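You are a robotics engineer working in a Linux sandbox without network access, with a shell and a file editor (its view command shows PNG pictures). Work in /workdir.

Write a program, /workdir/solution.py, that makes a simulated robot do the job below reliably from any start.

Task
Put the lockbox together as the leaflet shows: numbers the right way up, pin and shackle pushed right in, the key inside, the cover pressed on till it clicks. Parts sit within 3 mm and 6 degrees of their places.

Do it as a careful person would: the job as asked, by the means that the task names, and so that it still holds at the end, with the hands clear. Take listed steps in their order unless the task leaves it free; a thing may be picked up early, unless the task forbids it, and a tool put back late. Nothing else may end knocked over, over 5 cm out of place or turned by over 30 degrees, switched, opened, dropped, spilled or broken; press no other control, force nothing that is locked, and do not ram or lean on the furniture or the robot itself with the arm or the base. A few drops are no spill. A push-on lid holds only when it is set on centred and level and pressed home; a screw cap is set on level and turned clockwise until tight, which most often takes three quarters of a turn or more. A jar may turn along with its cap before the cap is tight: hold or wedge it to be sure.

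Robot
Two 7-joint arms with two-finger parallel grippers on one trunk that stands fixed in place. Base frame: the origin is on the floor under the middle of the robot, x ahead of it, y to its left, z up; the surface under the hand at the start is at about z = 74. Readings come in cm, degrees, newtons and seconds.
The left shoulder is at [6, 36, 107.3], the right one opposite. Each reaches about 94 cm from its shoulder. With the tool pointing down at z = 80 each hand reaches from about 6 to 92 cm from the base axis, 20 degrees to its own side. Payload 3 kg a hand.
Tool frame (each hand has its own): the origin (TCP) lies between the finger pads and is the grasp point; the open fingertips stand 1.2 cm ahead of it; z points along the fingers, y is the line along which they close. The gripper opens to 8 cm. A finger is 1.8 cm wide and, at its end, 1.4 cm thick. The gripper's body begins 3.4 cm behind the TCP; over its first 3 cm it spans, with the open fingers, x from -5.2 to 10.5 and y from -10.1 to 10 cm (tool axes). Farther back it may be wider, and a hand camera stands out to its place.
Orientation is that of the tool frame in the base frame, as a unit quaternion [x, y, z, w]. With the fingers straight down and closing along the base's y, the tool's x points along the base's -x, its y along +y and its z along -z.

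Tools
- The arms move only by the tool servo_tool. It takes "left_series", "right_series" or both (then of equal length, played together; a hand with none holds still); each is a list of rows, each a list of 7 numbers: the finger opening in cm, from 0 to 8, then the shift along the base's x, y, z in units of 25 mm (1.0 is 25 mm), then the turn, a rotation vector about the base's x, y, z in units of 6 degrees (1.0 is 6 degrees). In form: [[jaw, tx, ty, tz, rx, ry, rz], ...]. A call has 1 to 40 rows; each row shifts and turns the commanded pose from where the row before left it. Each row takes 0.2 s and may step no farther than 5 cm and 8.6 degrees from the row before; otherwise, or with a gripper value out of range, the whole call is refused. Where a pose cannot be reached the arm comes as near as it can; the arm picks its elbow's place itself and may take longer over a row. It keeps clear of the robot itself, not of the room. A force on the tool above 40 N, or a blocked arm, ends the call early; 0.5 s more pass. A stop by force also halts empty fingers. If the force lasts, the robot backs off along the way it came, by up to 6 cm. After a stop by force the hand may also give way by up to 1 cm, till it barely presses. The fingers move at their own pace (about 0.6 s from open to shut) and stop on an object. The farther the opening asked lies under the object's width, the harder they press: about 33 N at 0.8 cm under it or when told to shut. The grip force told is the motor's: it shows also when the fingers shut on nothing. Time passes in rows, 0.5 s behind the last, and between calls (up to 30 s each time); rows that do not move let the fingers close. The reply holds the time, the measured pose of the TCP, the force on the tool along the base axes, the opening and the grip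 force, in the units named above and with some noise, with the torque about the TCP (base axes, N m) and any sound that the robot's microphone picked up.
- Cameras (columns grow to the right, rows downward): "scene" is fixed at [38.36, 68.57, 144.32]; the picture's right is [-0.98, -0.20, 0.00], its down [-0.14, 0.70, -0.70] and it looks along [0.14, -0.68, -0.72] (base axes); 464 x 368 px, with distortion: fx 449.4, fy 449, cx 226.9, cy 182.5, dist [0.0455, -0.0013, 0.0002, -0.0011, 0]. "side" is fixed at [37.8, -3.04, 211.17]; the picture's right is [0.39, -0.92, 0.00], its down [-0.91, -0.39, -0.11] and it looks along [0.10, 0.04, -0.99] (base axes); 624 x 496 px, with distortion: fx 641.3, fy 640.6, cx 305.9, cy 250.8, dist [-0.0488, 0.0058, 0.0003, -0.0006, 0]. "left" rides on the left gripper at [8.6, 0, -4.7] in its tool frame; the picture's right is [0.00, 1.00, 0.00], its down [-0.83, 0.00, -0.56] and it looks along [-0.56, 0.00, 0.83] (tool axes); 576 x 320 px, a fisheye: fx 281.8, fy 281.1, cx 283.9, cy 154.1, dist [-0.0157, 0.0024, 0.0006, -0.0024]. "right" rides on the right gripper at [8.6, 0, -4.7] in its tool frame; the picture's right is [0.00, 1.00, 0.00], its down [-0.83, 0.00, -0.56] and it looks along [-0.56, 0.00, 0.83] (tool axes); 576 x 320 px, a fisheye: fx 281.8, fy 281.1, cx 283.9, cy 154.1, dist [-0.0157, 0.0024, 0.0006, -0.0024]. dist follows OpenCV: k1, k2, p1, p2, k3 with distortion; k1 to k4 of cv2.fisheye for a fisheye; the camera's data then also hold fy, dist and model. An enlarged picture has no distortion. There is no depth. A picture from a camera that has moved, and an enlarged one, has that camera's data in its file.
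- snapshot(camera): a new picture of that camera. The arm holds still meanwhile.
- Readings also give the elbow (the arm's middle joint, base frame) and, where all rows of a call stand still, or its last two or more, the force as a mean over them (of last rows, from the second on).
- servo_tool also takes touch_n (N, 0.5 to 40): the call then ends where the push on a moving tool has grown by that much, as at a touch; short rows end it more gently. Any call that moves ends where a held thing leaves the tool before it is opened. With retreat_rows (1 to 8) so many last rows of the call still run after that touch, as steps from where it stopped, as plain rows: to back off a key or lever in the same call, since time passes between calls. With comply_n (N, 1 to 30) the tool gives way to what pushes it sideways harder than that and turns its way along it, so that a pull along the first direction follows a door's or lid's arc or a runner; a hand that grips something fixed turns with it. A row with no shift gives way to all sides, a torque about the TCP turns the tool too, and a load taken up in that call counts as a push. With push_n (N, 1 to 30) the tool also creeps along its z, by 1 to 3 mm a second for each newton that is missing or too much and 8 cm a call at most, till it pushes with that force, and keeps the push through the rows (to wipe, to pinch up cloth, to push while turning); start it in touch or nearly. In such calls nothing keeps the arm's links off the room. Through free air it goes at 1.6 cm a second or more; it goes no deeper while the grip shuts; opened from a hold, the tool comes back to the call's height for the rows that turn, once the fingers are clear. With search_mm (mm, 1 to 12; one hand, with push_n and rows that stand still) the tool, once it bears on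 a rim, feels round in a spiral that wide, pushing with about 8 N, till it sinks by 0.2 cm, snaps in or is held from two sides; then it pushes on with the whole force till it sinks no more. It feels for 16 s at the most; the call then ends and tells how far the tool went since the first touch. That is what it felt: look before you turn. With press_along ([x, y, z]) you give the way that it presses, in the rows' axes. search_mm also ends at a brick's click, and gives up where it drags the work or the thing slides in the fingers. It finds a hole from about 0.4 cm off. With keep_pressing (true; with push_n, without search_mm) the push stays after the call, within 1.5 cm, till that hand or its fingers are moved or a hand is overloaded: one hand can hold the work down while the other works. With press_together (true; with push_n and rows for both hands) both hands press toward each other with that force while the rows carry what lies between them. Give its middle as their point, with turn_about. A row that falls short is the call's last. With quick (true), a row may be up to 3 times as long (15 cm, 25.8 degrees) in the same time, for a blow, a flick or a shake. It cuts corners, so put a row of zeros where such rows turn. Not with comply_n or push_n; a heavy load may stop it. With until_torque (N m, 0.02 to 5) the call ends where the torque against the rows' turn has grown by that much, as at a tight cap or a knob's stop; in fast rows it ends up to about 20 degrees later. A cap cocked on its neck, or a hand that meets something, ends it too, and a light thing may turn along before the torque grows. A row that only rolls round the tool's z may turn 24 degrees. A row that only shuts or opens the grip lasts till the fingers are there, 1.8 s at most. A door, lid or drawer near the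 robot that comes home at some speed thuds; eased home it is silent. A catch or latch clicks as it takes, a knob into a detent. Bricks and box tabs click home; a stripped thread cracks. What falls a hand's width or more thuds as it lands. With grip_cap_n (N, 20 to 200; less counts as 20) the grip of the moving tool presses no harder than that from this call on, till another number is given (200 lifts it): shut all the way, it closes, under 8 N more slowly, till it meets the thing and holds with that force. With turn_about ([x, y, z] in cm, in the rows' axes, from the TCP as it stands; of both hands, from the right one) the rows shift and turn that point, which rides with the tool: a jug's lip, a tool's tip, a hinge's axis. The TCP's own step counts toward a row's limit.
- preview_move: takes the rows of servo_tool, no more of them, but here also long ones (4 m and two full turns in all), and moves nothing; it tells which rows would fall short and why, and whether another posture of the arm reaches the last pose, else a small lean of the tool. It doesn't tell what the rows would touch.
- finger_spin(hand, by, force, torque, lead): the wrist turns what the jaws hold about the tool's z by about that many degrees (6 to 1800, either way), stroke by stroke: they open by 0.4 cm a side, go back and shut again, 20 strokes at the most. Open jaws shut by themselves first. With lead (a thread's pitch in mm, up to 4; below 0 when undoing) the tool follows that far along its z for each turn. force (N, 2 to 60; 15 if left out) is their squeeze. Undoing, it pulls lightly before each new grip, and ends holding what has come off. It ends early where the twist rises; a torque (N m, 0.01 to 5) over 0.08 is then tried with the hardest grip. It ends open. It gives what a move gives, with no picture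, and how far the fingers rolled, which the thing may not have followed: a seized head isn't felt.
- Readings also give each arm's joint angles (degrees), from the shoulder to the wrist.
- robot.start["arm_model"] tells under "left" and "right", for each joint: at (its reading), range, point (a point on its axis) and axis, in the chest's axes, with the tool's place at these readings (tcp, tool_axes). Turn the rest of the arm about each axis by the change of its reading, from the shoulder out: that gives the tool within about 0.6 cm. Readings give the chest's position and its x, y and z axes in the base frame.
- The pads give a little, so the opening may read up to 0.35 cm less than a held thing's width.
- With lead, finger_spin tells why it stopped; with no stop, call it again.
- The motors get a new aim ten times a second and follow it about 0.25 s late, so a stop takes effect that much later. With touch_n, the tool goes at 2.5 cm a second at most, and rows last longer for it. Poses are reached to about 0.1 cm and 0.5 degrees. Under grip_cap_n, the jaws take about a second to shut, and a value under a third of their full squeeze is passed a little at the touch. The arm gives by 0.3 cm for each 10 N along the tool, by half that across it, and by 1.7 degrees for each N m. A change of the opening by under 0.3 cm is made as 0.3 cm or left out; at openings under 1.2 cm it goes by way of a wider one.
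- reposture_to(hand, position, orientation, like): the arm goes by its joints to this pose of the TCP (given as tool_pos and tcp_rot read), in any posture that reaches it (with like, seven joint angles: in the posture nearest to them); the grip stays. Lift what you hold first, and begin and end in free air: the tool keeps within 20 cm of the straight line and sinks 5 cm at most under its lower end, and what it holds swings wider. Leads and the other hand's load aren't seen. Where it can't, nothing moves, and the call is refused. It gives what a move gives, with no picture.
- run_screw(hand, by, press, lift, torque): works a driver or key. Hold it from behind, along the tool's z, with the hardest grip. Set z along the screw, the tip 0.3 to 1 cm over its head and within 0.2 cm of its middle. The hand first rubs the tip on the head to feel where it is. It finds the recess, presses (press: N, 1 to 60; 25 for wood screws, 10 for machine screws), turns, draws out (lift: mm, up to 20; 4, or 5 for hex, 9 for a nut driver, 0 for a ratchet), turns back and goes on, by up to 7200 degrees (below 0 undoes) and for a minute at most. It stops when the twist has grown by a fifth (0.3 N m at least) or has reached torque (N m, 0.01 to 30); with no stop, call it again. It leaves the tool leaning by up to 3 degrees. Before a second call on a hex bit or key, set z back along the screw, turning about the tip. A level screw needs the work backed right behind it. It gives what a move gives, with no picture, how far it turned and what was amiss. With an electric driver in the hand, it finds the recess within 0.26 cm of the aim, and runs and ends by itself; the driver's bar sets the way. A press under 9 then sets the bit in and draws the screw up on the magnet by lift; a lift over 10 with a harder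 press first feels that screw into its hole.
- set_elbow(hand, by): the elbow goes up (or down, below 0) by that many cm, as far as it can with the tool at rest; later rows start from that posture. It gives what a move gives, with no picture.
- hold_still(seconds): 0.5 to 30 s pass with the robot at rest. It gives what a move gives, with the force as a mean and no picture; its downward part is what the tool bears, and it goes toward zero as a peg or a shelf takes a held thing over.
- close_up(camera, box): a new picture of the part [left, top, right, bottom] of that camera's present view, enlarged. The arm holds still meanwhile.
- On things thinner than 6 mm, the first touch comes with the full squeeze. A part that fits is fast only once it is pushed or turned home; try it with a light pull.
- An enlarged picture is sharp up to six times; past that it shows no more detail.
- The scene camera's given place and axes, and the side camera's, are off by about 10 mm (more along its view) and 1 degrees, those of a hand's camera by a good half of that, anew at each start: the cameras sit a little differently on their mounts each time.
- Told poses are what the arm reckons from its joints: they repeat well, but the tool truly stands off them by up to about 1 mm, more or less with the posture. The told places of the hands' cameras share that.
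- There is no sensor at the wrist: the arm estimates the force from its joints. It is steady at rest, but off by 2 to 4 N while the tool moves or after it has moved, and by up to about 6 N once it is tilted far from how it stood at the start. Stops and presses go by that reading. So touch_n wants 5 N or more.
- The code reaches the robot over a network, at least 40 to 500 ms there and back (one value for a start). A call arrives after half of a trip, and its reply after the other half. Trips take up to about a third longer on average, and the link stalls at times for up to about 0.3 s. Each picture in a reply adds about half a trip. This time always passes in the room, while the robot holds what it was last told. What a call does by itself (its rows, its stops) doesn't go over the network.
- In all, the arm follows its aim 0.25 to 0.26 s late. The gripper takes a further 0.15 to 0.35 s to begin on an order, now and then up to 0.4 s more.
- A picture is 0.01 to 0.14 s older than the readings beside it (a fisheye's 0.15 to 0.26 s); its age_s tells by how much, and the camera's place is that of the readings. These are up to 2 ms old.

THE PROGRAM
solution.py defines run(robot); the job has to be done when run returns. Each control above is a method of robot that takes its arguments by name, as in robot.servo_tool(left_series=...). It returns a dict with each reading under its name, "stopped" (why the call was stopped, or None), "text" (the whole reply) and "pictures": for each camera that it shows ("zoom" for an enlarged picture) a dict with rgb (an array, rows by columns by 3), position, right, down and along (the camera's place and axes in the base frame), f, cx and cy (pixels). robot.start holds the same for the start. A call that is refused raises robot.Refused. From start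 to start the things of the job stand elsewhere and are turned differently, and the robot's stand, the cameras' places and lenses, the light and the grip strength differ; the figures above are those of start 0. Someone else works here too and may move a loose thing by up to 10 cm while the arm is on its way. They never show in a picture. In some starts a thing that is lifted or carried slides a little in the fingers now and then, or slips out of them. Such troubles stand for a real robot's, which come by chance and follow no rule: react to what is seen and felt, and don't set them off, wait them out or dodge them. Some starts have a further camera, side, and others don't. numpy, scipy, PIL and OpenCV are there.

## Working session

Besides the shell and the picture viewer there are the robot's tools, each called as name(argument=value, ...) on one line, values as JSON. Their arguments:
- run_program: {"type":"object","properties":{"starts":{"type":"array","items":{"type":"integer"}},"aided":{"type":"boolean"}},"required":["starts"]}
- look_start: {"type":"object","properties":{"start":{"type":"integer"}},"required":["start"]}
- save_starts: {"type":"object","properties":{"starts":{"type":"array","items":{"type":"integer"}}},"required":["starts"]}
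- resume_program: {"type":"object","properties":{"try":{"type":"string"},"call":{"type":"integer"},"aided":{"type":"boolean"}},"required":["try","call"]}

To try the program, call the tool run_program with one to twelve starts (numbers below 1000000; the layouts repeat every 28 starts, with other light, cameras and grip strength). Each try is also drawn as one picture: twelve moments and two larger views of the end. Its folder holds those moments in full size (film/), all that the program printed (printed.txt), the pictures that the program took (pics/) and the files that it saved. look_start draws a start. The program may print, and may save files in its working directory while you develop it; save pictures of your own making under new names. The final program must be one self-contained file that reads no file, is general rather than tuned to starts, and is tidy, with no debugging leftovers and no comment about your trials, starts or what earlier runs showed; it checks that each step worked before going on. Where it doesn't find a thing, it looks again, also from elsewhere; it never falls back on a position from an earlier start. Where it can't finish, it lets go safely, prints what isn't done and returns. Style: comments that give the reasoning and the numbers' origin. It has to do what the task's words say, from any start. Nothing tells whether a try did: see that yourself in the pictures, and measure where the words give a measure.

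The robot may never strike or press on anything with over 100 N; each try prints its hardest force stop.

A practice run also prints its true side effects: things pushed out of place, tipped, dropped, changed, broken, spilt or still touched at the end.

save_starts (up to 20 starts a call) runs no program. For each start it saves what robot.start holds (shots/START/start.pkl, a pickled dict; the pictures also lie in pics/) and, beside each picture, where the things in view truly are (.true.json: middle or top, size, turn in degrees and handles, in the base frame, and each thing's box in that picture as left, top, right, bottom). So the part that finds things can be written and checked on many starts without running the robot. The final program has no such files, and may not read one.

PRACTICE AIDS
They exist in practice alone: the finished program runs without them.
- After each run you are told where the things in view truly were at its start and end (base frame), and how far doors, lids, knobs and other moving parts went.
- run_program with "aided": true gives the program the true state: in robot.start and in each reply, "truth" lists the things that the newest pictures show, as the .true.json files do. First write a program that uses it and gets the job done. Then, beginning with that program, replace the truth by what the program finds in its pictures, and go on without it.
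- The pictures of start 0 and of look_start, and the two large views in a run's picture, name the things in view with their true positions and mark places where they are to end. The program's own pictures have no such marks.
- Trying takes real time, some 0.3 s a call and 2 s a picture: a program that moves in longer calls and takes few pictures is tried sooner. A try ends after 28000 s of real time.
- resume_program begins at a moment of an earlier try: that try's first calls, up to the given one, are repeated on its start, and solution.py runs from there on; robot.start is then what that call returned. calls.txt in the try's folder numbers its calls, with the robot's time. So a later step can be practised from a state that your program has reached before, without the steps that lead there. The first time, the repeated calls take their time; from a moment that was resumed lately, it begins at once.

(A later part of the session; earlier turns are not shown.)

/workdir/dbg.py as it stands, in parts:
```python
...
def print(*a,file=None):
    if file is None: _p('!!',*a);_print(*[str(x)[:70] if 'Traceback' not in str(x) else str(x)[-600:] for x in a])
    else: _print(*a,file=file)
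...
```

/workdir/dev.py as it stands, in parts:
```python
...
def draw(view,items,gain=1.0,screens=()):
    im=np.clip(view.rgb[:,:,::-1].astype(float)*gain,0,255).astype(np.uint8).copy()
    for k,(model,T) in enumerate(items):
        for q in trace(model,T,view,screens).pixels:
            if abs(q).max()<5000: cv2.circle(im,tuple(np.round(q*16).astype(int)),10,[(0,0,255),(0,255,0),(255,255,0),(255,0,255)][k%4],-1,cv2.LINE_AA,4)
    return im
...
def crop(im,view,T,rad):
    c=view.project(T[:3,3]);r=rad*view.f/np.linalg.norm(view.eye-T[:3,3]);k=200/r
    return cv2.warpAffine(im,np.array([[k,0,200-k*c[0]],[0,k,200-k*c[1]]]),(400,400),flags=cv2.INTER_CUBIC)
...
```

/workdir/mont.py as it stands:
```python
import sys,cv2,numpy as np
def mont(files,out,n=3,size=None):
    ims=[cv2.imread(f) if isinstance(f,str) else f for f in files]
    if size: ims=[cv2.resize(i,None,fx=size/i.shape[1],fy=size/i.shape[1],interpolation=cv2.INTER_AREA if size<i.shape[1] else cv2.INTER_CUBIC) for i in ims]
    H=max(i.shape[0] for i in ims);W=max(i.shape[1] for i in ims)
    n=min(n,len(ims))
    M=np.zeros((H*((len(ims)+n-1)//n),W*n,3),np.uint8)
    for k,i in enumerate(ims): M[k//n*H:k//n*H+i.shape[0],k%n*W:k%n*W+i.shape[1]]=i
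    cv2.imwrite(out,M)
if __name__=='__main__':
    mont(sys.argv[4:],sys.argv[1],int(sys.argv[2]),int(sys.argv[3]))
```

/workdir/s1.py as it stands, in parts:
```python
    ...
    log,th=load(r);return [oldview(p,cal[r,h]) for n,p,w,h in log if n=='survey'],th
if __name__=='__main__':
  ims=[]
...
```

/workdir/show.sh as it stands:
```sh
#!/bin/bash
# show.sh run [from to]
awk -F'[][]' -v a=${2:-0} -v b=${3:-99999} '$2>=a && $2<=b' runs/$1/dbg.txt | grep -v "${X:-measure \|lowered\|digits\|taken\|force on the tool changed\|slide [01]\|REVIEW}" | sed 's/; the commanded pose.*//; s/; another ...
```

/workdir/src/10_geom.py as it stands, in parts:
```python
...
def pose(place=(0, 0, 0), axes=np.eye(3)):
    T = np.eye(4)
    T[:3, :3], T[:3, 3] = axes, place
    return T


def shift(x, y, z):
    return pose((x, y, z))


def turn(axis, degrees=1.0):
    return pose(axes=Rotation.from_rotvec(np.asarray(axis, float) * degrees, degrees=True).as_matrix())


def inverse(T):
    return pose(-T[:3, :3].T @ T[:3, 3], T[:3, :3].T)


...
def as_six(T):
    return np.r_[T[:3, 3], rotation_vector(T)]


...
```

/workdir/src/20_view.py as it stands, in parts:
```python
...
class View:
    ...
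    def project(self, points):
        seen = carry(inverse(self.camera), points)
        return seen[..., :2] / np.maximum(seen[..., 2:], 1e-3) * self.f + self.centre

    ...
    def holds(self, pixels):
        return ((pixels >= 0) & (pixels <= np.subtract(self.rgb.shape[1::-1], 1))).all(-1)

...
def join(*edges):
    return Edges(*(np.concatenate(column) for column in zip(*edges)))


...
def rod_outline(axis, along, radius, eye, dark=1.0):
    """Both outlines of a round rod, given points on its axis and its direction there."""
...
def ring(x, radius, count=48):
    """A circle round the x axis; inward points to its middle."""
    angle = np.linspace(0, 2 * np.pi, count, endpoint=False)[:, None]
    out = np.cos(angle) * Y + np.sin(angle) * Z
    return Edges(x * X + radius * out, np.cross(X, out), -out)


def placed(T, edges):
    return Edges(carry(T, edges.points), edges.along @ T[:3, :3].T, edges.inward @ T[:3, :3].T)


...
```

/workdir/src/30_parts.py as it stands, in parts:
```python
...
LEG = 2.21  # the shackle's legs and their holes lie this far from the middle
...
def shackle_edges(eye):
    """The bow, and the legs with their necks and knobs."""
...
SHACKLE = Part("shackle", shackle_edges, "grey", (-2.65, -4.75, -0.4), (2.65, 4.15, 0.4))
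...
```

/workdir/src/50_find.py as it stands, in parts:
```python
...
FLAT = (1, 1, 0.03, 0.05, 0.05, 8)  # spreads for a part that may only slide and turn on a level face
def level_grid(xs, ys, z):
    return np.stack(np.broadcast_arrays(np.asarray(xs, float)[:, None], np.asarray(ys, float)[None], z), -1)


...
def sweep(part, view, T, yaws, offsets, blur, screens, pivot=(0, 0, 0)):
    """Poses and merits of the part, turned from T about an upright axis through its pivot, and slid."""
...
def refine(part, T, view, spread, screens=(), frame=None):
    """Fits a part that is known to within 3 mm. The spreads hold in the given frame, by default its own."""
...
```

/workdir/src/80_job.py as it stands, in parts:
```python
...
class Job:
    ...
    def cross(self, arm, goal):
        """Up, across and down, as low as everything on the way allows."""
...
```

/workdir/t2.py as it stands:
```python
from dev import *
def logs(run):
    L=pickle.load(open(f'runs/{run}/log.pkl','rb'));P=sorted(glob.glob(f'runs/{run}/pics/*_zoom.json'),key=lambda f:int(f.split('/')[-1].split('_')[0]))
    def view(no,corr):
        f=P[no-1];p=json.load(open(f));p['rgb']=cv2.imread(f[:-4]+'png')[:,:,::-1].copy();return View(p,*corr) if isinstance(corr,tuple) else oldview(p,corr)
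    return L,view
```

```bash
cd /workdir; ./show.sh 033_start3 | tail -45; echo; ./show.sh 033_start5 | tail -45; ls runs/033_start3 | grep -i shackle; ls runs/033_start5 | grep -i shackle;  ls runs/033_start1 | grep -i shackle
```

```text
[248] 387s !! the shackle isn't where it was seen; looking again
[293] 440s SURVEY case(42.3 0.1 -153) key(53.7 1.4 -147) shackle(79.3 -10.8 63)
[293] 440s PLAN shackle : shackle at [ 79.3 -10.8] 63, right arm, cost 0.5 (grip 0 lean 0) 
[297] 454s !! the shackle isn't where it was seen; looking again
[340] 505s SURVEY case(42.4 0.1 -153) cover(69.8 28.2 0) key(53.6 1.4 -146) shackle(82.7 -12.5 -117)
[340] 505s PLAN shackle : shackle at [ 82.7 -12.5] -117, right arm, cost 2.5 (grip 1 lean 11) -> [ 38. -14.] 47
[365] 559s PLAN shackle : shackle at [ 38. -14.] 47, left arm, cost 0.3 (grip 0 lean 0) 
[378] 581s !! the shackle isn't where it was seen; looking again
[413] 627s SURVEY case(42.4 0.1 -153) cover(69.6 28.2 0) key(53.6 1.4 -146)
[452] 685s SURVEY case(42.3 0.1 -153) key(53.7 1.5 -147)
[465] 705s    preview left (row 8: joint 1 at its end ; short by 2.4 cm and 0.0 degrees (other posture)
[494] 738s SURVEY case(42.4 0.1 -153) cover(69.8 28.2 0) key(53.6 1.4 -147)
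[557] 840s SURVEY case(42.4 0.1 -153) cover(46.3 28.1 73) key(53.7 1.4 -146)
[597] 899s SURVEY case(42.4 0.1 -153) cover(46.3 28.1 73) key(53.7 1.5 -147)
[634] 970s    preview left (row 9: joint 1 at its end ; short by 2.5 cm and 0.0 degrees (other posture)
[659] 999s SURVEY case(42.4 0.1 -153) cover(54.2 38.0 74) key(53.7 1.3 -147)
[694] 1050s SURVEY case(42.3 0.0 -153) cover(54.2 38.0 74) key(53.7 1.4 -146)
[756] 1148s SURVEY case(42.4 0.1 -153) cover(48.3 28.0 74) key(53.7 1.4 -147)
[770] 1178s    preview left (row 8: joint 1 at its end ; short by 2.4 cm and 0.0 degrees (other posture)
[798] 1211s SURVEY case(42.4 0.1 -153) cover(48.3 28.1 74) key(53.7 1.4 -146)
[816] 1252s    preview left (row 5: joint 1, 7 at its end ; short by 0.8 cm and 1.0 degrees (other posture)
[817] 1252s    preview left (row 5: joint 1, 7 at its end ; short by 1.1 cm and 1.0 degrees (other posture)
[818] 1252s    preview left (row 6: joint 1, 7 at its end ; short by 1.0 cm and 0.0 degrees (other posture)
[819] 1252s    preview left (row 7: joint 1, 7 at its end ; short by 1.1 cm and 1.0 degrees (other posture)
[820] 1252s    preview left (row 8: joint 1, 7 at its end ; short by 1.0 cm and 1.0 degrees (other posture)
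[820] 1252s !! the left hand finds no way; looking again
[864] 1310s SURVEY case(42.3 0.1 -154) cover(48.3 28.1 74) key(53.7 1.4 -146)
[901] 1365s SURVEY case(42.3 0.1 -153) cover(48.3 28.0 74) key(53.7 1.4 -147)
[923] 1410s    preview left (row 5: joint 1, 7 at its end ; short by 1.0 cm and 1.0 degrees (other posture)
[924] 1410s    preview left (row 6: joint 1, 7 at its end ; short by 1.1 cm and 1.0 degrees (other posture)
[925] 1410s    preview left (row 6: joint 1, 7 at its end ; short by 1.0 cm and 1.0 degrees (other posture)
[926] 1410s    preview left (row 8: joint 1, 7 at its end ; short by 1.7 cm and 1.0 degrees (other posture)
[927] 1410s    preview left (row 8: joint 1, 7 at its end ; short by 2.0 cm and 1.0 degrees (other posture)
[927] 1410s !! the left hand finds no way; looking again
[948] 1440s    preview left (row 9: joint 1 at its end ; short by 2.5 cm and 0.0 degrees (other posture)
[972] 1468s SURVEY case(42.4 0.1 -153) cover(48.3 28.1 75) key(53.7 1.4 -146)
[1012] 1526s SURVEY case(42.3 0.1 -153) cover(48.3 28.0 74) key(53.7 1.4 -146)
[1034] 1571s    preview left (row 5: joint 1, 7 at its end ; short by 1.0 cm and 1.0 degrees (other posture)
[1035] 1571s    preview left (row 6: joint 1, 7 at its end ; short by 1.1 cm and 1.0 degrees (other posture)
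[1036] 1571s    preview left (row 6: joint 1, 7 at its end ; short by 1.0 cm and 1.0 degrees (other posture)
[1037] 1571s    preview left (row 8: joint 1, 7 at its end ; short by 1.6 cm and 1.0 degrees (other posture)
[1038] 1571s    preview left (row 8: joint 1, 7 at its end ; short by 2.0 cm and 1.0 degrees (other posture)
[1038] 1571s !! the left hand finds no way; looking again
[1054] 1596s !! not done: shackle, key, cover
[1054] 1596s real 695s pics 165

[122] 171s PLAN wheel 2 : wheel at [62.2  5.4] 0, left arm, cost 0.2 (grip 0 lean 0) 
[131] 187s PLAN wheel 2 : wheel at [62.1  5.2] 179, left arm, cost 0.2 (grip 0 lean 0) 
[150] 217s   held wheel 0.66 [ 0.04  0.01 -0.04 -0.   -0.2  -0.56]
[164] 234s PLAN wheel 3 : wheel at [78.1 -9.3] 86, right arm, cost 0.5 (grip 0 lean 0) 
[171] 248s PLAN wheel 3 : wheel at [77.9 -9.2] 82, right arm, cost 0.5 (grip 0 lean 0) 
[184] 267s   held wheel 0.72 [ 0.02 -0.    0.    0.   -0.42 -0.32]
[195] 281s PLAN pin : pin at [ 52.2 -30.6] -78, right arm, cost 0.2 (grip 0 lean 0) 
[217] 317s   held pin 0.94 [ 0.11 -0.01 -0.04  0.   -0.41  0.28]
[231] 337s   slide_home True [-0.23 -0.1  -0.01  0.4  -0.11 -0.21] [-3.4 -1.5  0.4]
[239] 347s PLAN shackle : shackle at [ 88.5 -23.4] -74, right arm, cost 3.4 (grip 2 lean 23) -> [ 58. -10.] -74
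[259] 382s PLAN shackle : shackle at [ 58. -10.] -74, left arm, cost 0.5 (grip 0 lean 0) 
[283] 414s   held shackle 0.93 [ 0.13 -0.01 -0.04  0.09 -0.04 -1.64]
[291] 424s   slide_home False [ 0.1   3.49  0.09  0.14 -0.18  0.17] [ 2.2 -6.2 -1.6]
[298] 431s   held shackle 0.94 [ 0.12 -0.01 -0.03  0.16 -0.55 -1.15]
[306] 441s   slide_home False [ 0.03  3.41  0.3   0.04  0.32 -0.14] [ 3.4 -5.7 -1.9]
[314] 449s   held shackle 0.59 [-0.   -0.07  0.16  0.22 -2.77 -0.17]
[323] 458s    stop stopped in row 8 (left hand): the held thing left the tool
[324] 460s   slide_home False [-0.09  2.88 -0.14 -0.   -0.13  0.09] [-0.2 -0.8 -2. ]
[329] 466s !! the shackle has slipped; looking again
[372] 518s SURVEY case(43.7 2.0 -162) cover(76.8 26.3 -85) key(76.5 11.7 47)
[415] 572s SURVEY case(43.6 2.0 -162) cover(77.0 26.3 -85) key(76.5 11.7 47)
[482] 669s SURVEY case(43.7 2.0 -162) cover(46.1 25.9 79) key(76.4 11.8 48)
[523] 723s SURVEY case(43.7 2.1 -162) cover(46.1 25.9 78) key(76.4 11.7 47)
[560] 790s    preview left (row 8: joint 1 at its end ; short by 2.2 cm and 0.0 degrees (other posture)
[586] 816s SURVEY case(43.7 2.1 -162) cover(54.0 35.9 78) key(76.4 11.7 47)
[629] 872s SURVEY case(43.7 2.1 -162) cover(54.2 36.0 79) key(76.3 11.7 47)
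[693] 964s SURVEY case(43.7 2.0 -162) cover(46.2 26.0 79) key(76.4 11.5 47)
[707] 990s    preview left (row 9: joint 1 at its end ; short by 2.4 cm and 0.0 degrees (other posture)
[736] 1021s SURVEY case(43.7 2.1 -162) cover(46.3 26.0 79) key(76.5 11.7 47)
[801] 1114s SURVEY case(43.6 2.0 -162) cover(54.2 35.9 80) key(76.4 11.7 47)
[839] 1165s SURVEY case(43.7 2.0 -162) cover(54.2 36.0 79) key(76.5 11.7 47)
[878] 1231s    preview left (row 9: joint 1 at its end ; short by 2.6 cm and 0.0 degrees (other posture)
[906] 1260s SURVEY case(43.7 2.1 -162) cover(46.2 26.1 79) key(76.5 11.7 47)
[947] 1313s SURVEY case(43.6 2.0 -162) cover(46.2 26.1 78) key(76.4 11.7 48)
[1011] 1404s SURVEY case(43.7 2.0 -162) cover(54.1 35.8 79) key(76.5 11.6 47)
[1026] 1432s    preview left (row 8: joint 1 at its end ; short by 2.5 cm and 0.0 degrees (other posture)
[1051] 1459s SURVEY case(43.7 2.1 -162) cover(54.1 35.9 79) key(76.4 11.8 47)
[1119] 1555s SURVEY case(43.7 2.1 -162) cover(46.2 26.0 79) key(76.5 11.7 47)
[1160] 1608s SURVEY case(43.6 2.0 -162) cover(46.2 26.0 79) key(76.4 11.7 47)
[1195] 1670s    preview left (row 8: joint 1 at its end ; short by 2.2 cm and 0.0 degrees (other posture)
[1220] 1696s SURVEY case(43.6 2.0 -162) cover(54.0 35.9 79) key(76.4 11.7 47)
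[1260] 1748s SURVEY case(43.7 2.0 -162) cover(54.1 36.0 79) key(76.5 11.8 48)
[1326] 1842s SURVEY case(43.7 2.0 -162) cover(46.2 26.0 79) key(76.4 11.7 47)
[1332] 1862s !! not done: shackle, key, cover
[1332] 1862s real 832s pics 206
n248_shackle.jpg
n297_shackle.jpg
n345_shackle.jpg
n349_shackle.jpg
n374_shackle.jpg
n378_shackle.jpg
n244_shackle.jpg
n247_shackle.jpg
n267_shackle.jpg
n270_shackle.jpg
n288_shackle.jpg
n291_shackle.jpg
n307_shackle.jpg
```

```bash
cd /workdir; X=zzzz ./show.sh 033_start5 236 332; ls runs/033_start5/n2[6-9]* runs/033_start5/n3[0-2]*; python3 mont.py v/a.png 4 480 runs/033_start5/n2[6-9]* runs/033_start5/n3[0-2]*
```

```text
[239] 347s REVIEW done: 4
[239] 347s PLAN shackle : shackle at [ 88.5 -23.4] -74, right arm, cost 3.4 (grip 2 lean 23) -> [ 58. -10.] -74
[244] 356s   measure shackle 0.67 [-0.07 -0.32  0.03 -0.06]
[247] 358s   measure shackle 0.60 [-0.03 -0.02  0.02  0.07]
[249] 362s   lowered [-0.01 -0.01 -0.  ] [0.4 0.  1.4]
[251] 365s   taken, width 5.1
[256] 377s   lowered [ 0.09 -0.03  0.06] [2.5 1.1 2.7]
[259] 382s PLAN shackle : shackle at [ 58. -10.] -74, left arm, cost 0.5 (grip 0 lean 0) 
[267] 394s   measure shackle 0.55 [ 0.06  0.12 -0.   -1.38]
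[270] 396s   measure shackle 0.64 [-0.01  0.   -0.   -0.05]
[274] 402s   lowered [0.09 0.03 0.  ] [-1.   0.4 -1.6]
[278] 407s   taken, width 5.1
[283] 414s   held shackle 0.93 [ 0.13 -0.01 -0.04  0.09 -0.04 -1.64]
[284] 414s   measure case 0.88 [-0.22 -0.02  0.05 -0.19]
[287] 419s   lowered [ 0.   -0.04 -0.03] [ 0.4 -0.9 -2.4]
[291] 424s   slide 1.00 1.00
[291] 424s   slide_home False [ 0.1   3.49  0.09  0.14 -0.18  0.17] [ 2.2 -6.2 -1.6]
[298] 431s   held shackle 0.94 [ 0.12 -0.01 -0.03  0.16 -0.55 -1.15]
[299] 431s   measure case 0.88 [ 0.07 -0.01  0.05  1.29]
[301] 435s   lowered [0.03 0.08 0.02] [ 0.5 -0.3 -1.8]
[306] 441s   slide 1.00 0.90
[306] 441s   slide_home False [ 0.03  3.41  0.3   0.04  0.32 -0.14] [ 3.4 -5.7 -1.9]
[314] 449s   held shackle 0.59 [-0.   -0.07  0.16  0.22 -2.77 -0.17]
[315] 449s   measure case 0.97 [0.03 0.04 0.06 1.18]
[319] 455s   lowered [-0.05 -0.01  0.02] [-0.1 -0.4 -2.7]
[323] 458s    stop stopped in row 8 (left hand): the held thing left the tool
[324] 460s   slide 1.00 0.30
[324] 460s   slide_home False [-0.09  2.88 -0.14 -0.   -0.13  0.09] [-0.2 -0.8 -2. ]
[329] 466s !! the shackle has slipped; looking again
runs/033_start5/n267_shackle.jpg
runs/033_start5/n270_shackle.jpg
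runs/033_start5/n283_held.jpg
runs/033_start5/n284_case.jpg
runs/033_start5/n291_slide.jpg
runs/033_start5/n298_held.jpg
runs/033_start5/n299_case.jpg
runs/033_start5/n306_slide.jpg
runs/033_start5/n314_held.jpg
runs/033_start5/n315_case.jpg
runs/033_start5/n324_slide.jpg
```

View /workdir/v/a.png

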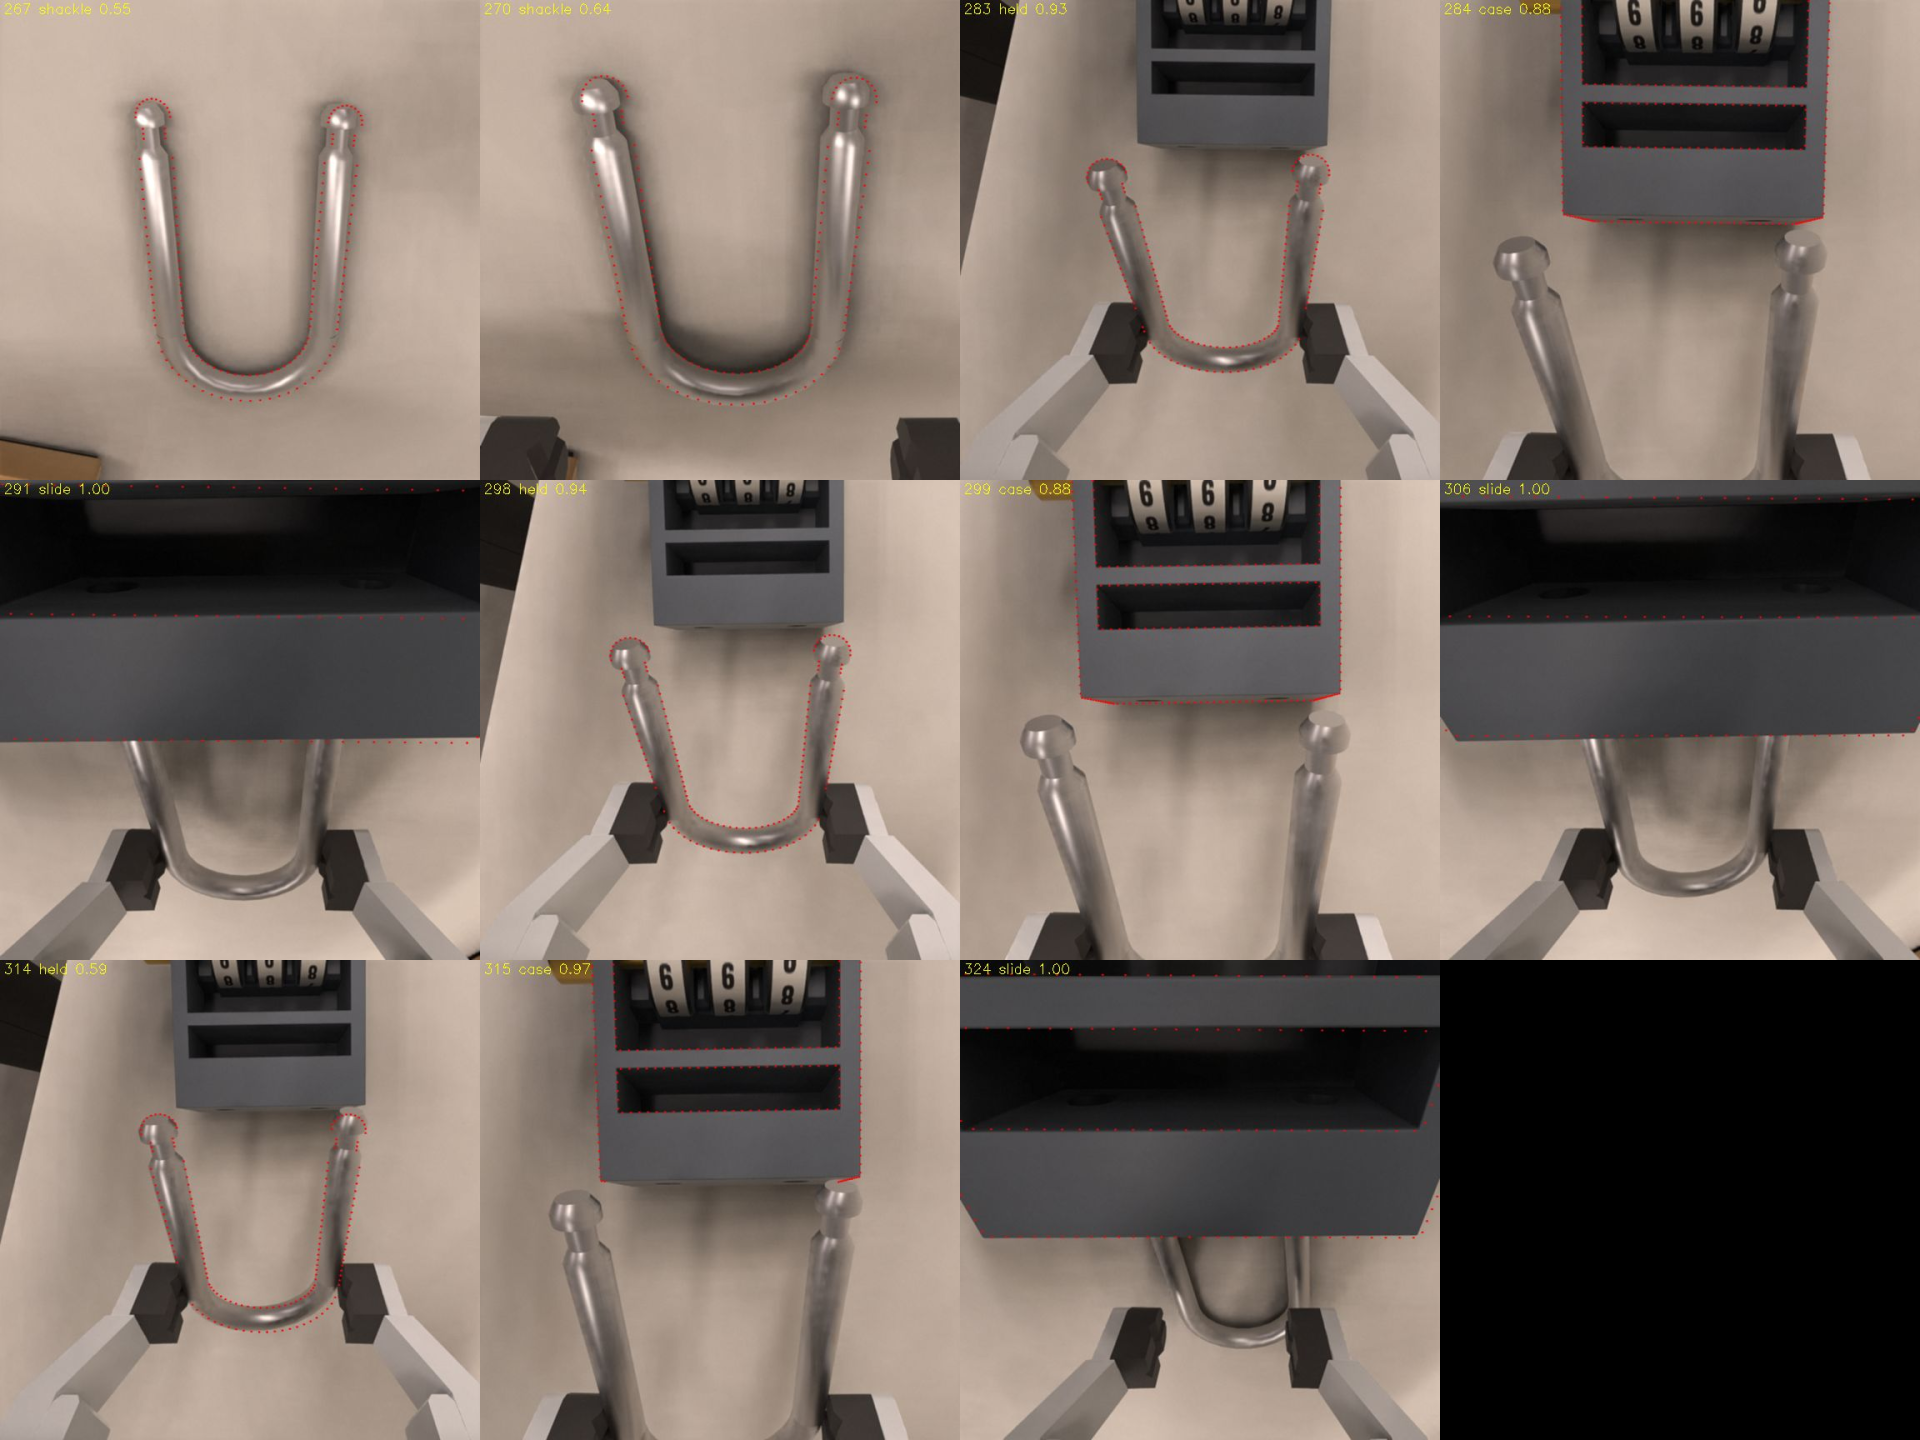

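```bash
cd /workdir; cat > u1.py <<'E'
from t2 import *
ims=[]
for run,near in(('033_start1',None),('033_start3',(38,-14)),('033_start5',(43,-8)),('030_start13',None)):
    L,view=logs(run)
    ms=[e for e in L if e['kind']=='measure' and e['part']=='shackle']
    print(run,[(e['call'],round(e['score'],2),e['T'][:3,3].round(1).tolist()) for e in ms])
    print([ (e['call']) for e in L if e['kind']=='survey'])
E
python3 u1.py; grep -i "shackle" runs/033_start1/dbg.txt | head -20; ls runs/033_start1 | head -30; cat runs/033_start5/printed.txt | tail -30
```

```text
033_start1 [(288, np.float64(0.71), [77.3, -4.9, 76.2]), (291, np.float64(0.78), [76.8, -5.0, 76.2]), (307, np.float64(0.43), [50.0, -12.0, 74.4])]
[62, 239, 349, 392, 455, 496, 560, 600, 661, 699, 760, 800, 861, 896, 962, 999, 1060, 1101, 1166, 1208, 1269]
033_start3 [(248, np.float64(0.39), [82.8, -12.5, 76.2]), (297, np.float64(0.4), [79.3, -10.8, 76.2]), (345, np.float64(0.65), [82.7, -12.5, 76.2]), (349, np.float64(0.62), [82.4, -12.5, 76.2]), (374, np.float64(0.48), [38.0, -14.0, 74.4]), (378, np.float64(0.06), [37.8, -14.1, 74.4])]
[59, 293, 340, 413, 452, 494, 557, 597, 659, 694, 756, 798, 864, 901, 972, 1012]
033_start5 [(244, np.float64(0.67), [88.5, -23.4, 76.2]), (247, np.float64(0.6), [88.2, -23.4, 76.2]), (267, np.float64(0.55), [58.0, -10.0, 74.4]), (270, np.float64(0.64), [58.1, -10.0, 74.4])]
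[65, 372, 415, 482, 523, 586, 629, 693, 736, 801, 839, 906, 947, 1011, 1051, 1119, 1160, 1220, 1260, 1326]
030_start13 [(417, np.float64(0.62), [77.3, -21.5, 76.1]), (421, np.float64(0.49), [77.1, -21.6, 76.1])]
[65, 187, 302, 518, 558, 626, 666, 741, 781, 854, 895, 966, 1007, 1078, 1119, 1193, 1232, 1291, 1334, 1396, 1437, 1496, 1535, 1599, 1640, 1699, 1740, 1795, 1837, 1894]
[62] 77s SURVEY case(69.5 14.1 98) cover(52.2 30.1 22) pin(40.7 -11.7 47) shackle(77.2 -5.0 -76) wheel(68.1 2.6 12) wheel(62.8 4.3 28) wheel(71.1 -17.6 60)
[239] 352s SURVEY case(44.3 0.1 98) cover(52.3 30.2 22) pin(40.8 -11.8 48) shackle(77.3 -4.9 -76)
[283] 432s PLAN shackle : shackle at [77.3 -4.9] -76, right arm, cost 2.0 (grip 1 lean 11) -> [ 50. -12.] -1
[288] 440s   measure shackle 0.71 [-0.08 -0.45  0.03 -0.3 ]
[291] 443s   measure shackle 0.78 [-0.02 -0.    0.05 -0.03]
[302] 465s PLAN shackle : shackle at [ 50. -12.] -1, right arm, cost 0.2 (grip 0 lean 0) 
[307] 470s   measure shackle 0.43 [ 0.14 -0.16  0.01  0.4 ]
[307] 470s !! the shackle isn't where it was seen; looking again
[1277] 2002s !! not done: shackle, key, cover
calls.txt
dbg.txt
film
film.png
joints.pkl
log.pkl
map062.png
map1060.png
map1101.png
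map1166.png
map1208.png
map1269.png
map239.png
map349.png
map392.png
map455.png
map496.png
map560.png
map600.png
map661.png
map699.png
map760.png
map800.png
map861.png
map896.png
map962.png
map999.png
n070_case.jpg
n072_case.jpg
n089_wheel.jpg
the shackle has slipped; looking again
not done: shackle, key, cover
```

```bash
cd /workdir; cat > u1.py <<'E'
from t2 import *
ims=[]
for run,calls,sv,p in(('033_start1',(307,),349,(50,-12)),('033_start3',(374,378,248),413,(38,-14)),('033_start5',(244,),372,(46,-7))):
    L,view=logs(run)
    for e in L:
        if e['kind']=='measure' and e['call'] in calls:
            v=view(e['no'],e['corr']);ims.append(crop(v.rgb[:,:,::-1],v,e['T'],6))
        if e['kind']=='survey' and e['call']==sv:
            for no,corr in e['views']:
                v=view(no,corr);T=shift(*p,74.4)
                if v.holds(v.project(T[:3,3])): ims.append(crop(v.rgb[:,:,::-1],v,T,9))
mont(ims,'v/a.png',5,360)
E
python3 u1.py
```

```text
(no output)
```

View /workdir/v/a.png

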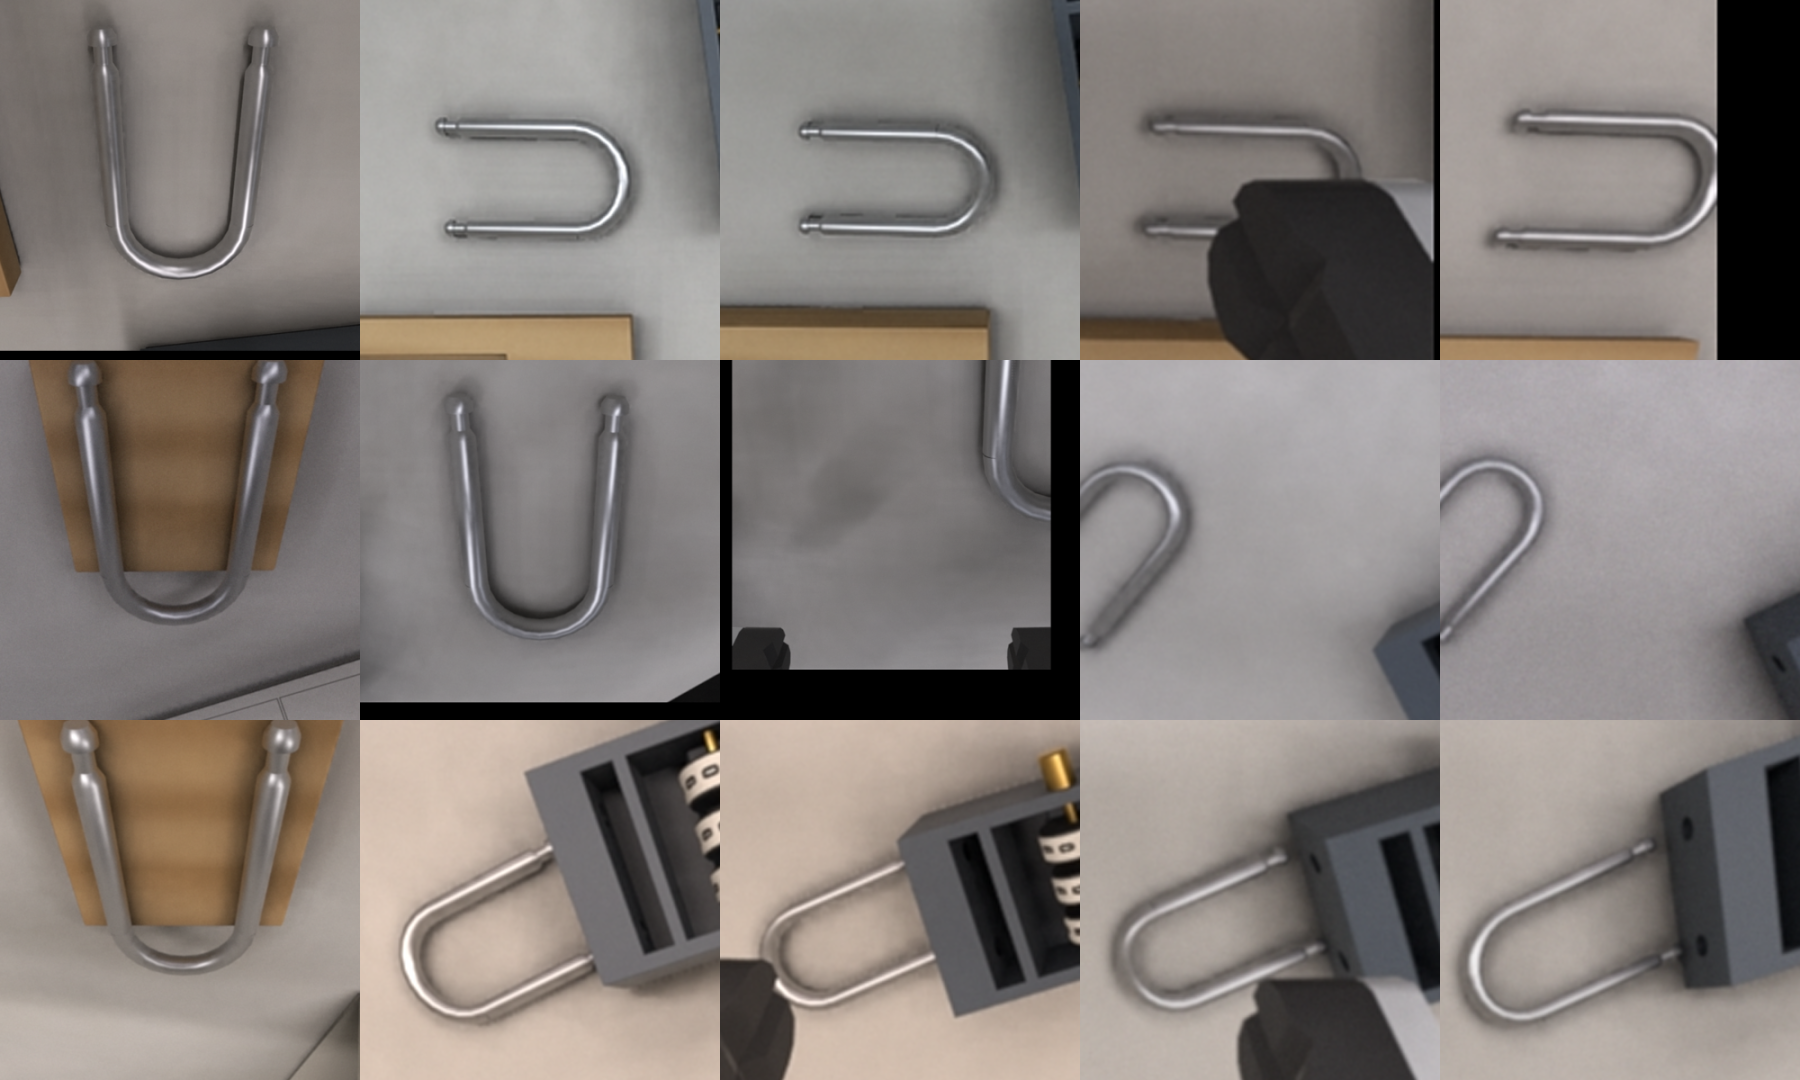

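```bash
cd /workdir; cat s1.py | head -30; cat > u2.py <<'E'
from t2 import *
def gleam(r=0.17,z=0.2):
    def f(eye):
        angle = np.radians(np.linspace(8, 172, 20))[:, None]
        out = np.cos(angle) * X + np.sin(angle) * Y
        return join(rod_outline(1.54 * Y + z * Z + LEG * out, np.cross(Z, out), r, eye, -1),
           *(rod_outline(x * X + z * Z + np.linspace(-4.4, 1.3, 20)[:, None] * Y, Y, r, eye, -1) for x in (LEG, -LEG)))
    return f
if __name__=='__main__':
  G=replace(SHACKLE,edges=gleam())
  ims=[]
  for f in sorted(glob.glob('runs/03*/log.pkl')):
    run=f.split('/')[1]
    L,view=logs(run)
    for e in L:
        if e['kind']=='measure' and e['part']=='shackle':
            v=view(e['no'],e['corr']);T=e['T']
            steps=np.arange(-1.05,1.06,.15)
            P,m=sweep(G,v,T,np.arange(-6,7,2),level_grid(steps,steps,0.).reshape(-1,3),.12,e['screens']);T1=P[m.argmax()]
            steps=np.arange(-.2,.21,.04)
            P,m=sweep(G,v,T1,np.arange(-2,2.1,.5),level_grid(steps,steps,0.).reshape(-1,3),.1,e['screens']);T2=P[m.argmax()]
            f=refine(G,T1,v,FLAT,e['screens'],pose(T1[:3,3]))
            print(run,e['call'],'z%.1f old %.2f'%(T[2,3],e['score']),'merit %.2f'%m.max(),as_six(inverse(e['out'])@T2)[[0,1,5]].round(2),'fit %.2f'%f.score,as_six(inverse(e['out'])@f.T)[[0,1,5]].round(2))
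            ims.append(crop(draw(v,[(SHACKLE.edges,T2)]),v,T,6))
  mont(ims,'v/a.png',6,320)
E
python3 u2.py
```

```text
from dev import *
cal=pickle.load(open('v/cal.pkl','rb'))
def survey(r):
    log,th=load(r);return [oldview(p,cal[r,h]) for n,p,w,h in log if n=='survey'],th
if __name__=='__main__':
  ims=[]
  for r in RUNS[:8]:
    vs,th=survey(r)
    xs=np.arange(105,15,-.25);ys=np.arange(55,-55,-.25);P=np.stack(np.broadcast_arrays(xs[:,None],ys[None],75.),-1)
    out=np.zeros(P.shape,np.uint8);best=np.full(P.shape[:2],1e9)
    for v in vs:
        px=v.project(P).astype(np.float32);im=cv2.remap(v.rgb,px[...,0],px[...,1],cv2.INTER_LINEAR)
        d=np.linalg.norm(P-v.eye,axis=-1);ok=((px>0)&(px<575)).all(-1)&(d<best);out[ok]=im[ok];best[ok]=d[ok]
    ims.append(out[:,:,::-1])
  print(len(vs),vs[0].f,[v.eye for v in vs])
  mont(ims,'v/m.png',4)
030_start13 417 z76.1 old 0.62 merit 0.62 [-0.1  -0.05  1.04] fit 0.33 [-0.19 -0.03  3.4 ]
030_start13 421 z76.1 old 0.49 merit 0.51 [-0.24 -0.23  1.95] fit 0.41 [-0.22 -0.28  3.42]
030_start2 301 z76.1 old 0.55 merit 0.55 [ 0.03 -0.21 -0.4 ] fit 0.39 [ 0.05 -0.25 -1.61]
030_start2 305 z76.1 old 0.54 merit 0.39 [ 0.21 -0.35 -2.34] fit 0.46 [ 0.2  -0.39 -0.47]
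033_start1 288 z76.2 old 0.71 merit 0.53 [-0.05 -0.13  0.3 ] fit 0.38 [-0.08 -0.22  0.59]
033_start1 291 z76.2 old 0.78 merit 0.38 [-0.21  0.04 -0.47] fit 0.34 [-0.18  0.17 -1.96]
033_start1 307 z74.4 old 0.43 merit 0.66 [-0.18  0.2   0.6 ] fit 0.36 [-0.11  0.3  -2.42]
033_start3 248 z76.2 old 0.39 merit 0.50 [ 0.11 -0.17 -0.18] fit 0.42 [ 0.04 -0.26 -0.47]
033_start3 297 z76.2 old 0.40 merit 0.57 [ 0.02 -0.37 -1.51] fit 0.49 [ 0.02 -0.16 -0.92]
033_start3 345 z76.2 old 0.65 merit 0.49 [ 0.11 -0.17  0.24] fit 0.38 [ 0.07 -0.24 -0.93]
033_start3 349 z76.2 old 0.62 merit 0.26 [0.09 1.08 2.22] fit 0.25 [0.01 0.91 3.98]
033_start3 374 z74.4 old 0.48 merit 0.70 [0.26 0.04 1.48] fit 0.45 [0.24 0.04 3.08]
033_start3 378 z74.4 old 0.06 merit 0.13 [-0.64 -0.64  6.43] fit 0.10 [-0.81 -0.43  9.48]
033_start5 244 z76.2 old 0.67 merit 0.41 [-0.15 -0.19 -0.44] fit 0.33 [-0.16 -0.23  1.8 ]
033_start5 247 z76.2 old 0.60 merit 0.29 [ 0.03  1.32 -4.57] fit 0.26 [-0.08  1.36 -3.31]
033_start5 267 z74.4 old 0.55 merit 0.57 [-0.04 -0.21  2.38] fit 0.52 [-0.01 -0.23  1.93]
033_start5 270 z74.4 old 0.64 merit 0.40 [-0.11 -0.28  3.55] fit 0.36 [-0.09 -0.56  4.32]
```

View /workdir/v/a.png

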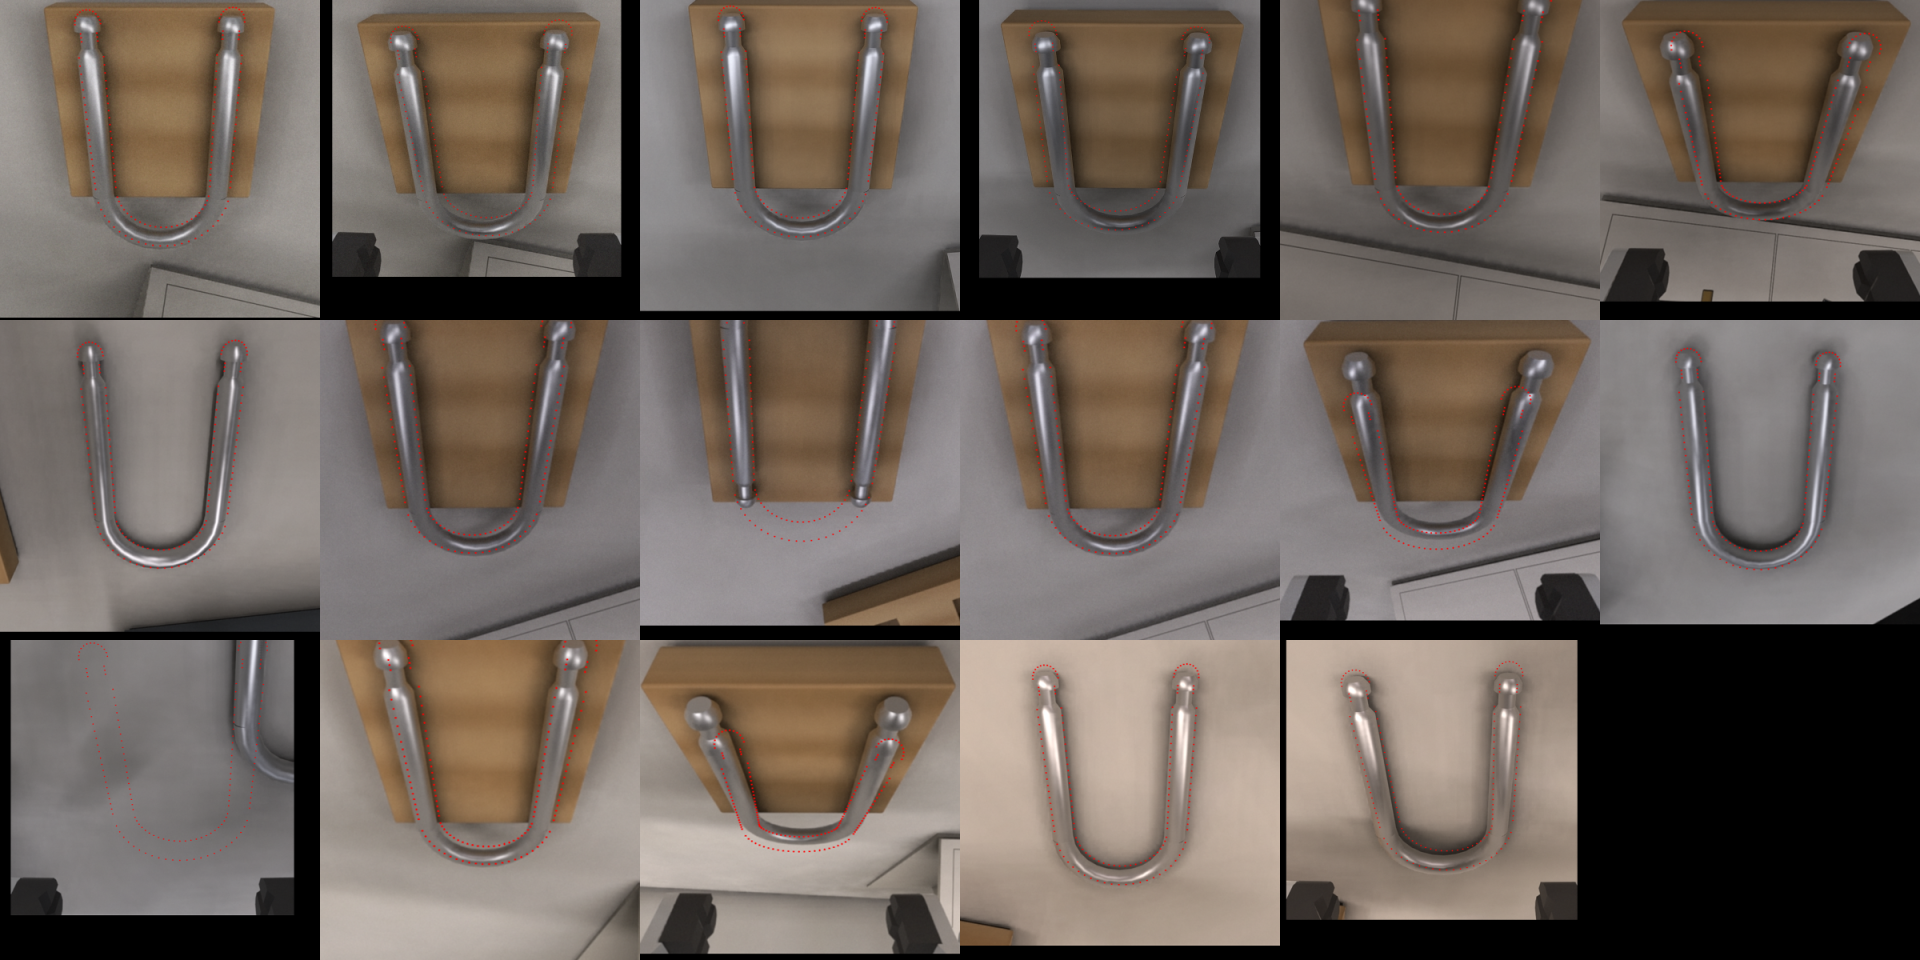

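```bash
cd /workdir; cat > u3.py <<'E'
from t2 import *
def gleam(r=0.17,z=0.2,knob=True,outline=False):
    def f(eye):
        angle = np.radians(np.linspace(8, 172, 20))[:, None]
        out = np.cos(angle) * X + np.sin(angle) * Y
        e=[rod_outline(1.54 * Y + z * Z + LEG * out, np.cross(Z, out), r, eye, -1),
           *(rod_outline(x * X + z * Z + np.linspace(-3.4, 1.3, 16)[:, None] * Y, Y, r, eye, -1) for x in (LEG, -LEG))]
        if knob:
            for x in (LEG,-LEG):
                k=placed(shift(x,-4.36,z)@turn(Y,90),ring(0,r,10));e.append(k._replace(inward=-k.inward))
        if outline:
            o=shackle_edges(eye);e.append(o._replace(inward=0*o.inward))
        return join(*e)
    return f
data=[]
for f in sorted(glob.glob('runs/03*/log.pkl')):
    run=f.split('/')[1]
    L,view=logs(run)
    for e in L:
        if e['kind']=='measure' and e['part']=='shackle' and (run,e['call'])!=('033_start3',297):
            ref=e['out'] if e['T'][2,3]>75 else e['T']
            data.append((view(e['no'],e['corr']),ref,e['screens']))
if __name__=='__main__':
 for kw,blur in [(dict(r=r,z=z,outline=o),b) for o in(False,True) for r in (.17,.25) for z in (0,.1) for b in (.1,)]:
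  G=replace(SHACKLE,edges=gleam(**kw));E=[];M=[]
  for v,T,sc in data:
    steps=np.arange(-.9,.91,.15)
    P,m=sweep(G,v,T,np.arange(-6,7,2),level_grid(steps,steps,0.).reshape(-1,3),.12,sc);T1=P[m.argmax()]
    steps=np.arange(-.15,.151,.05)
    P,m=sweep(G,v,T1,np.arange(-1.5,1.6,.5),level_grid(steps,steps,0.).reshape(-1,3),blur,sc);T2=P[m.argmax()]
    E.append(as_six(inverse(T)@T2)[[0,1,5]]);M.append(m.max())
  E=np.array(E);ok=np.arange(len(E))!=11
  print(kw,'mean',E[ok].mean(0).round(2),'max',abs(E[ok]).max(0).round(2),'merit',np.sort(M).round(2)[[0,1,2,8,-1]],flush=True)
E
python3 u3.py
```

```text
{'r': 0.17, 'z': 0, 'outline': False} mean [-0.02  0.05  0.27] max [0.22 0.31 4.  ] merit [0.13 0.24 0.35 0.53 0.7 ]
{'r': 0.17, 'z': 0.1, 'outline': False} mean [-0.03 -0.01  0.13] max [0.23 0.21 3.5 ] merit [0.13 0.3  0.36 0.53 0.72]
{'r': 0.25, 'z': 0, 'outline': False} mean [-0.04  0.09  0.43] max [0.18 1.04 2.  ] merit [0.09 0.27 0.27 0.47 0.61]
{'r': 0.25, 'z': 0.1, 'outline': False} mean [-0.03  0.03  0.3 ] max [0.11 0.91 2.5 ] merit [0.09 0.27 0.3  0.48 0.61]
{'r': 0.17, 'z': 0, 'outline': True} mean [-0.    0.04  0.27] max [0.09 0.28 2.  ] merit [0.13 0.44 0.46 0.52 0.59]
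{'r': 0.17, 'z': 0.1, 'outline': True} mean [-0.01 -0.01  0.37] max [0.07 0.25 2.5 ] merit [0.14 0.43 0.45 0.51 0.58]
{'r': 0.25, 'z': 0, 'outline': True} mean [-0.02  0.05  0.33] max [0.12 0.21 1.5 ] merit [0.13 0.45 0.45 0.52 0.59]
{'r': 0.25, 'z': 0.1, 'outline': True} mean [-0.    0.02  0.17] max [0.15 0.11 1.5 ] merit [0.13 0.43 0.44 0.52 0.59]
```

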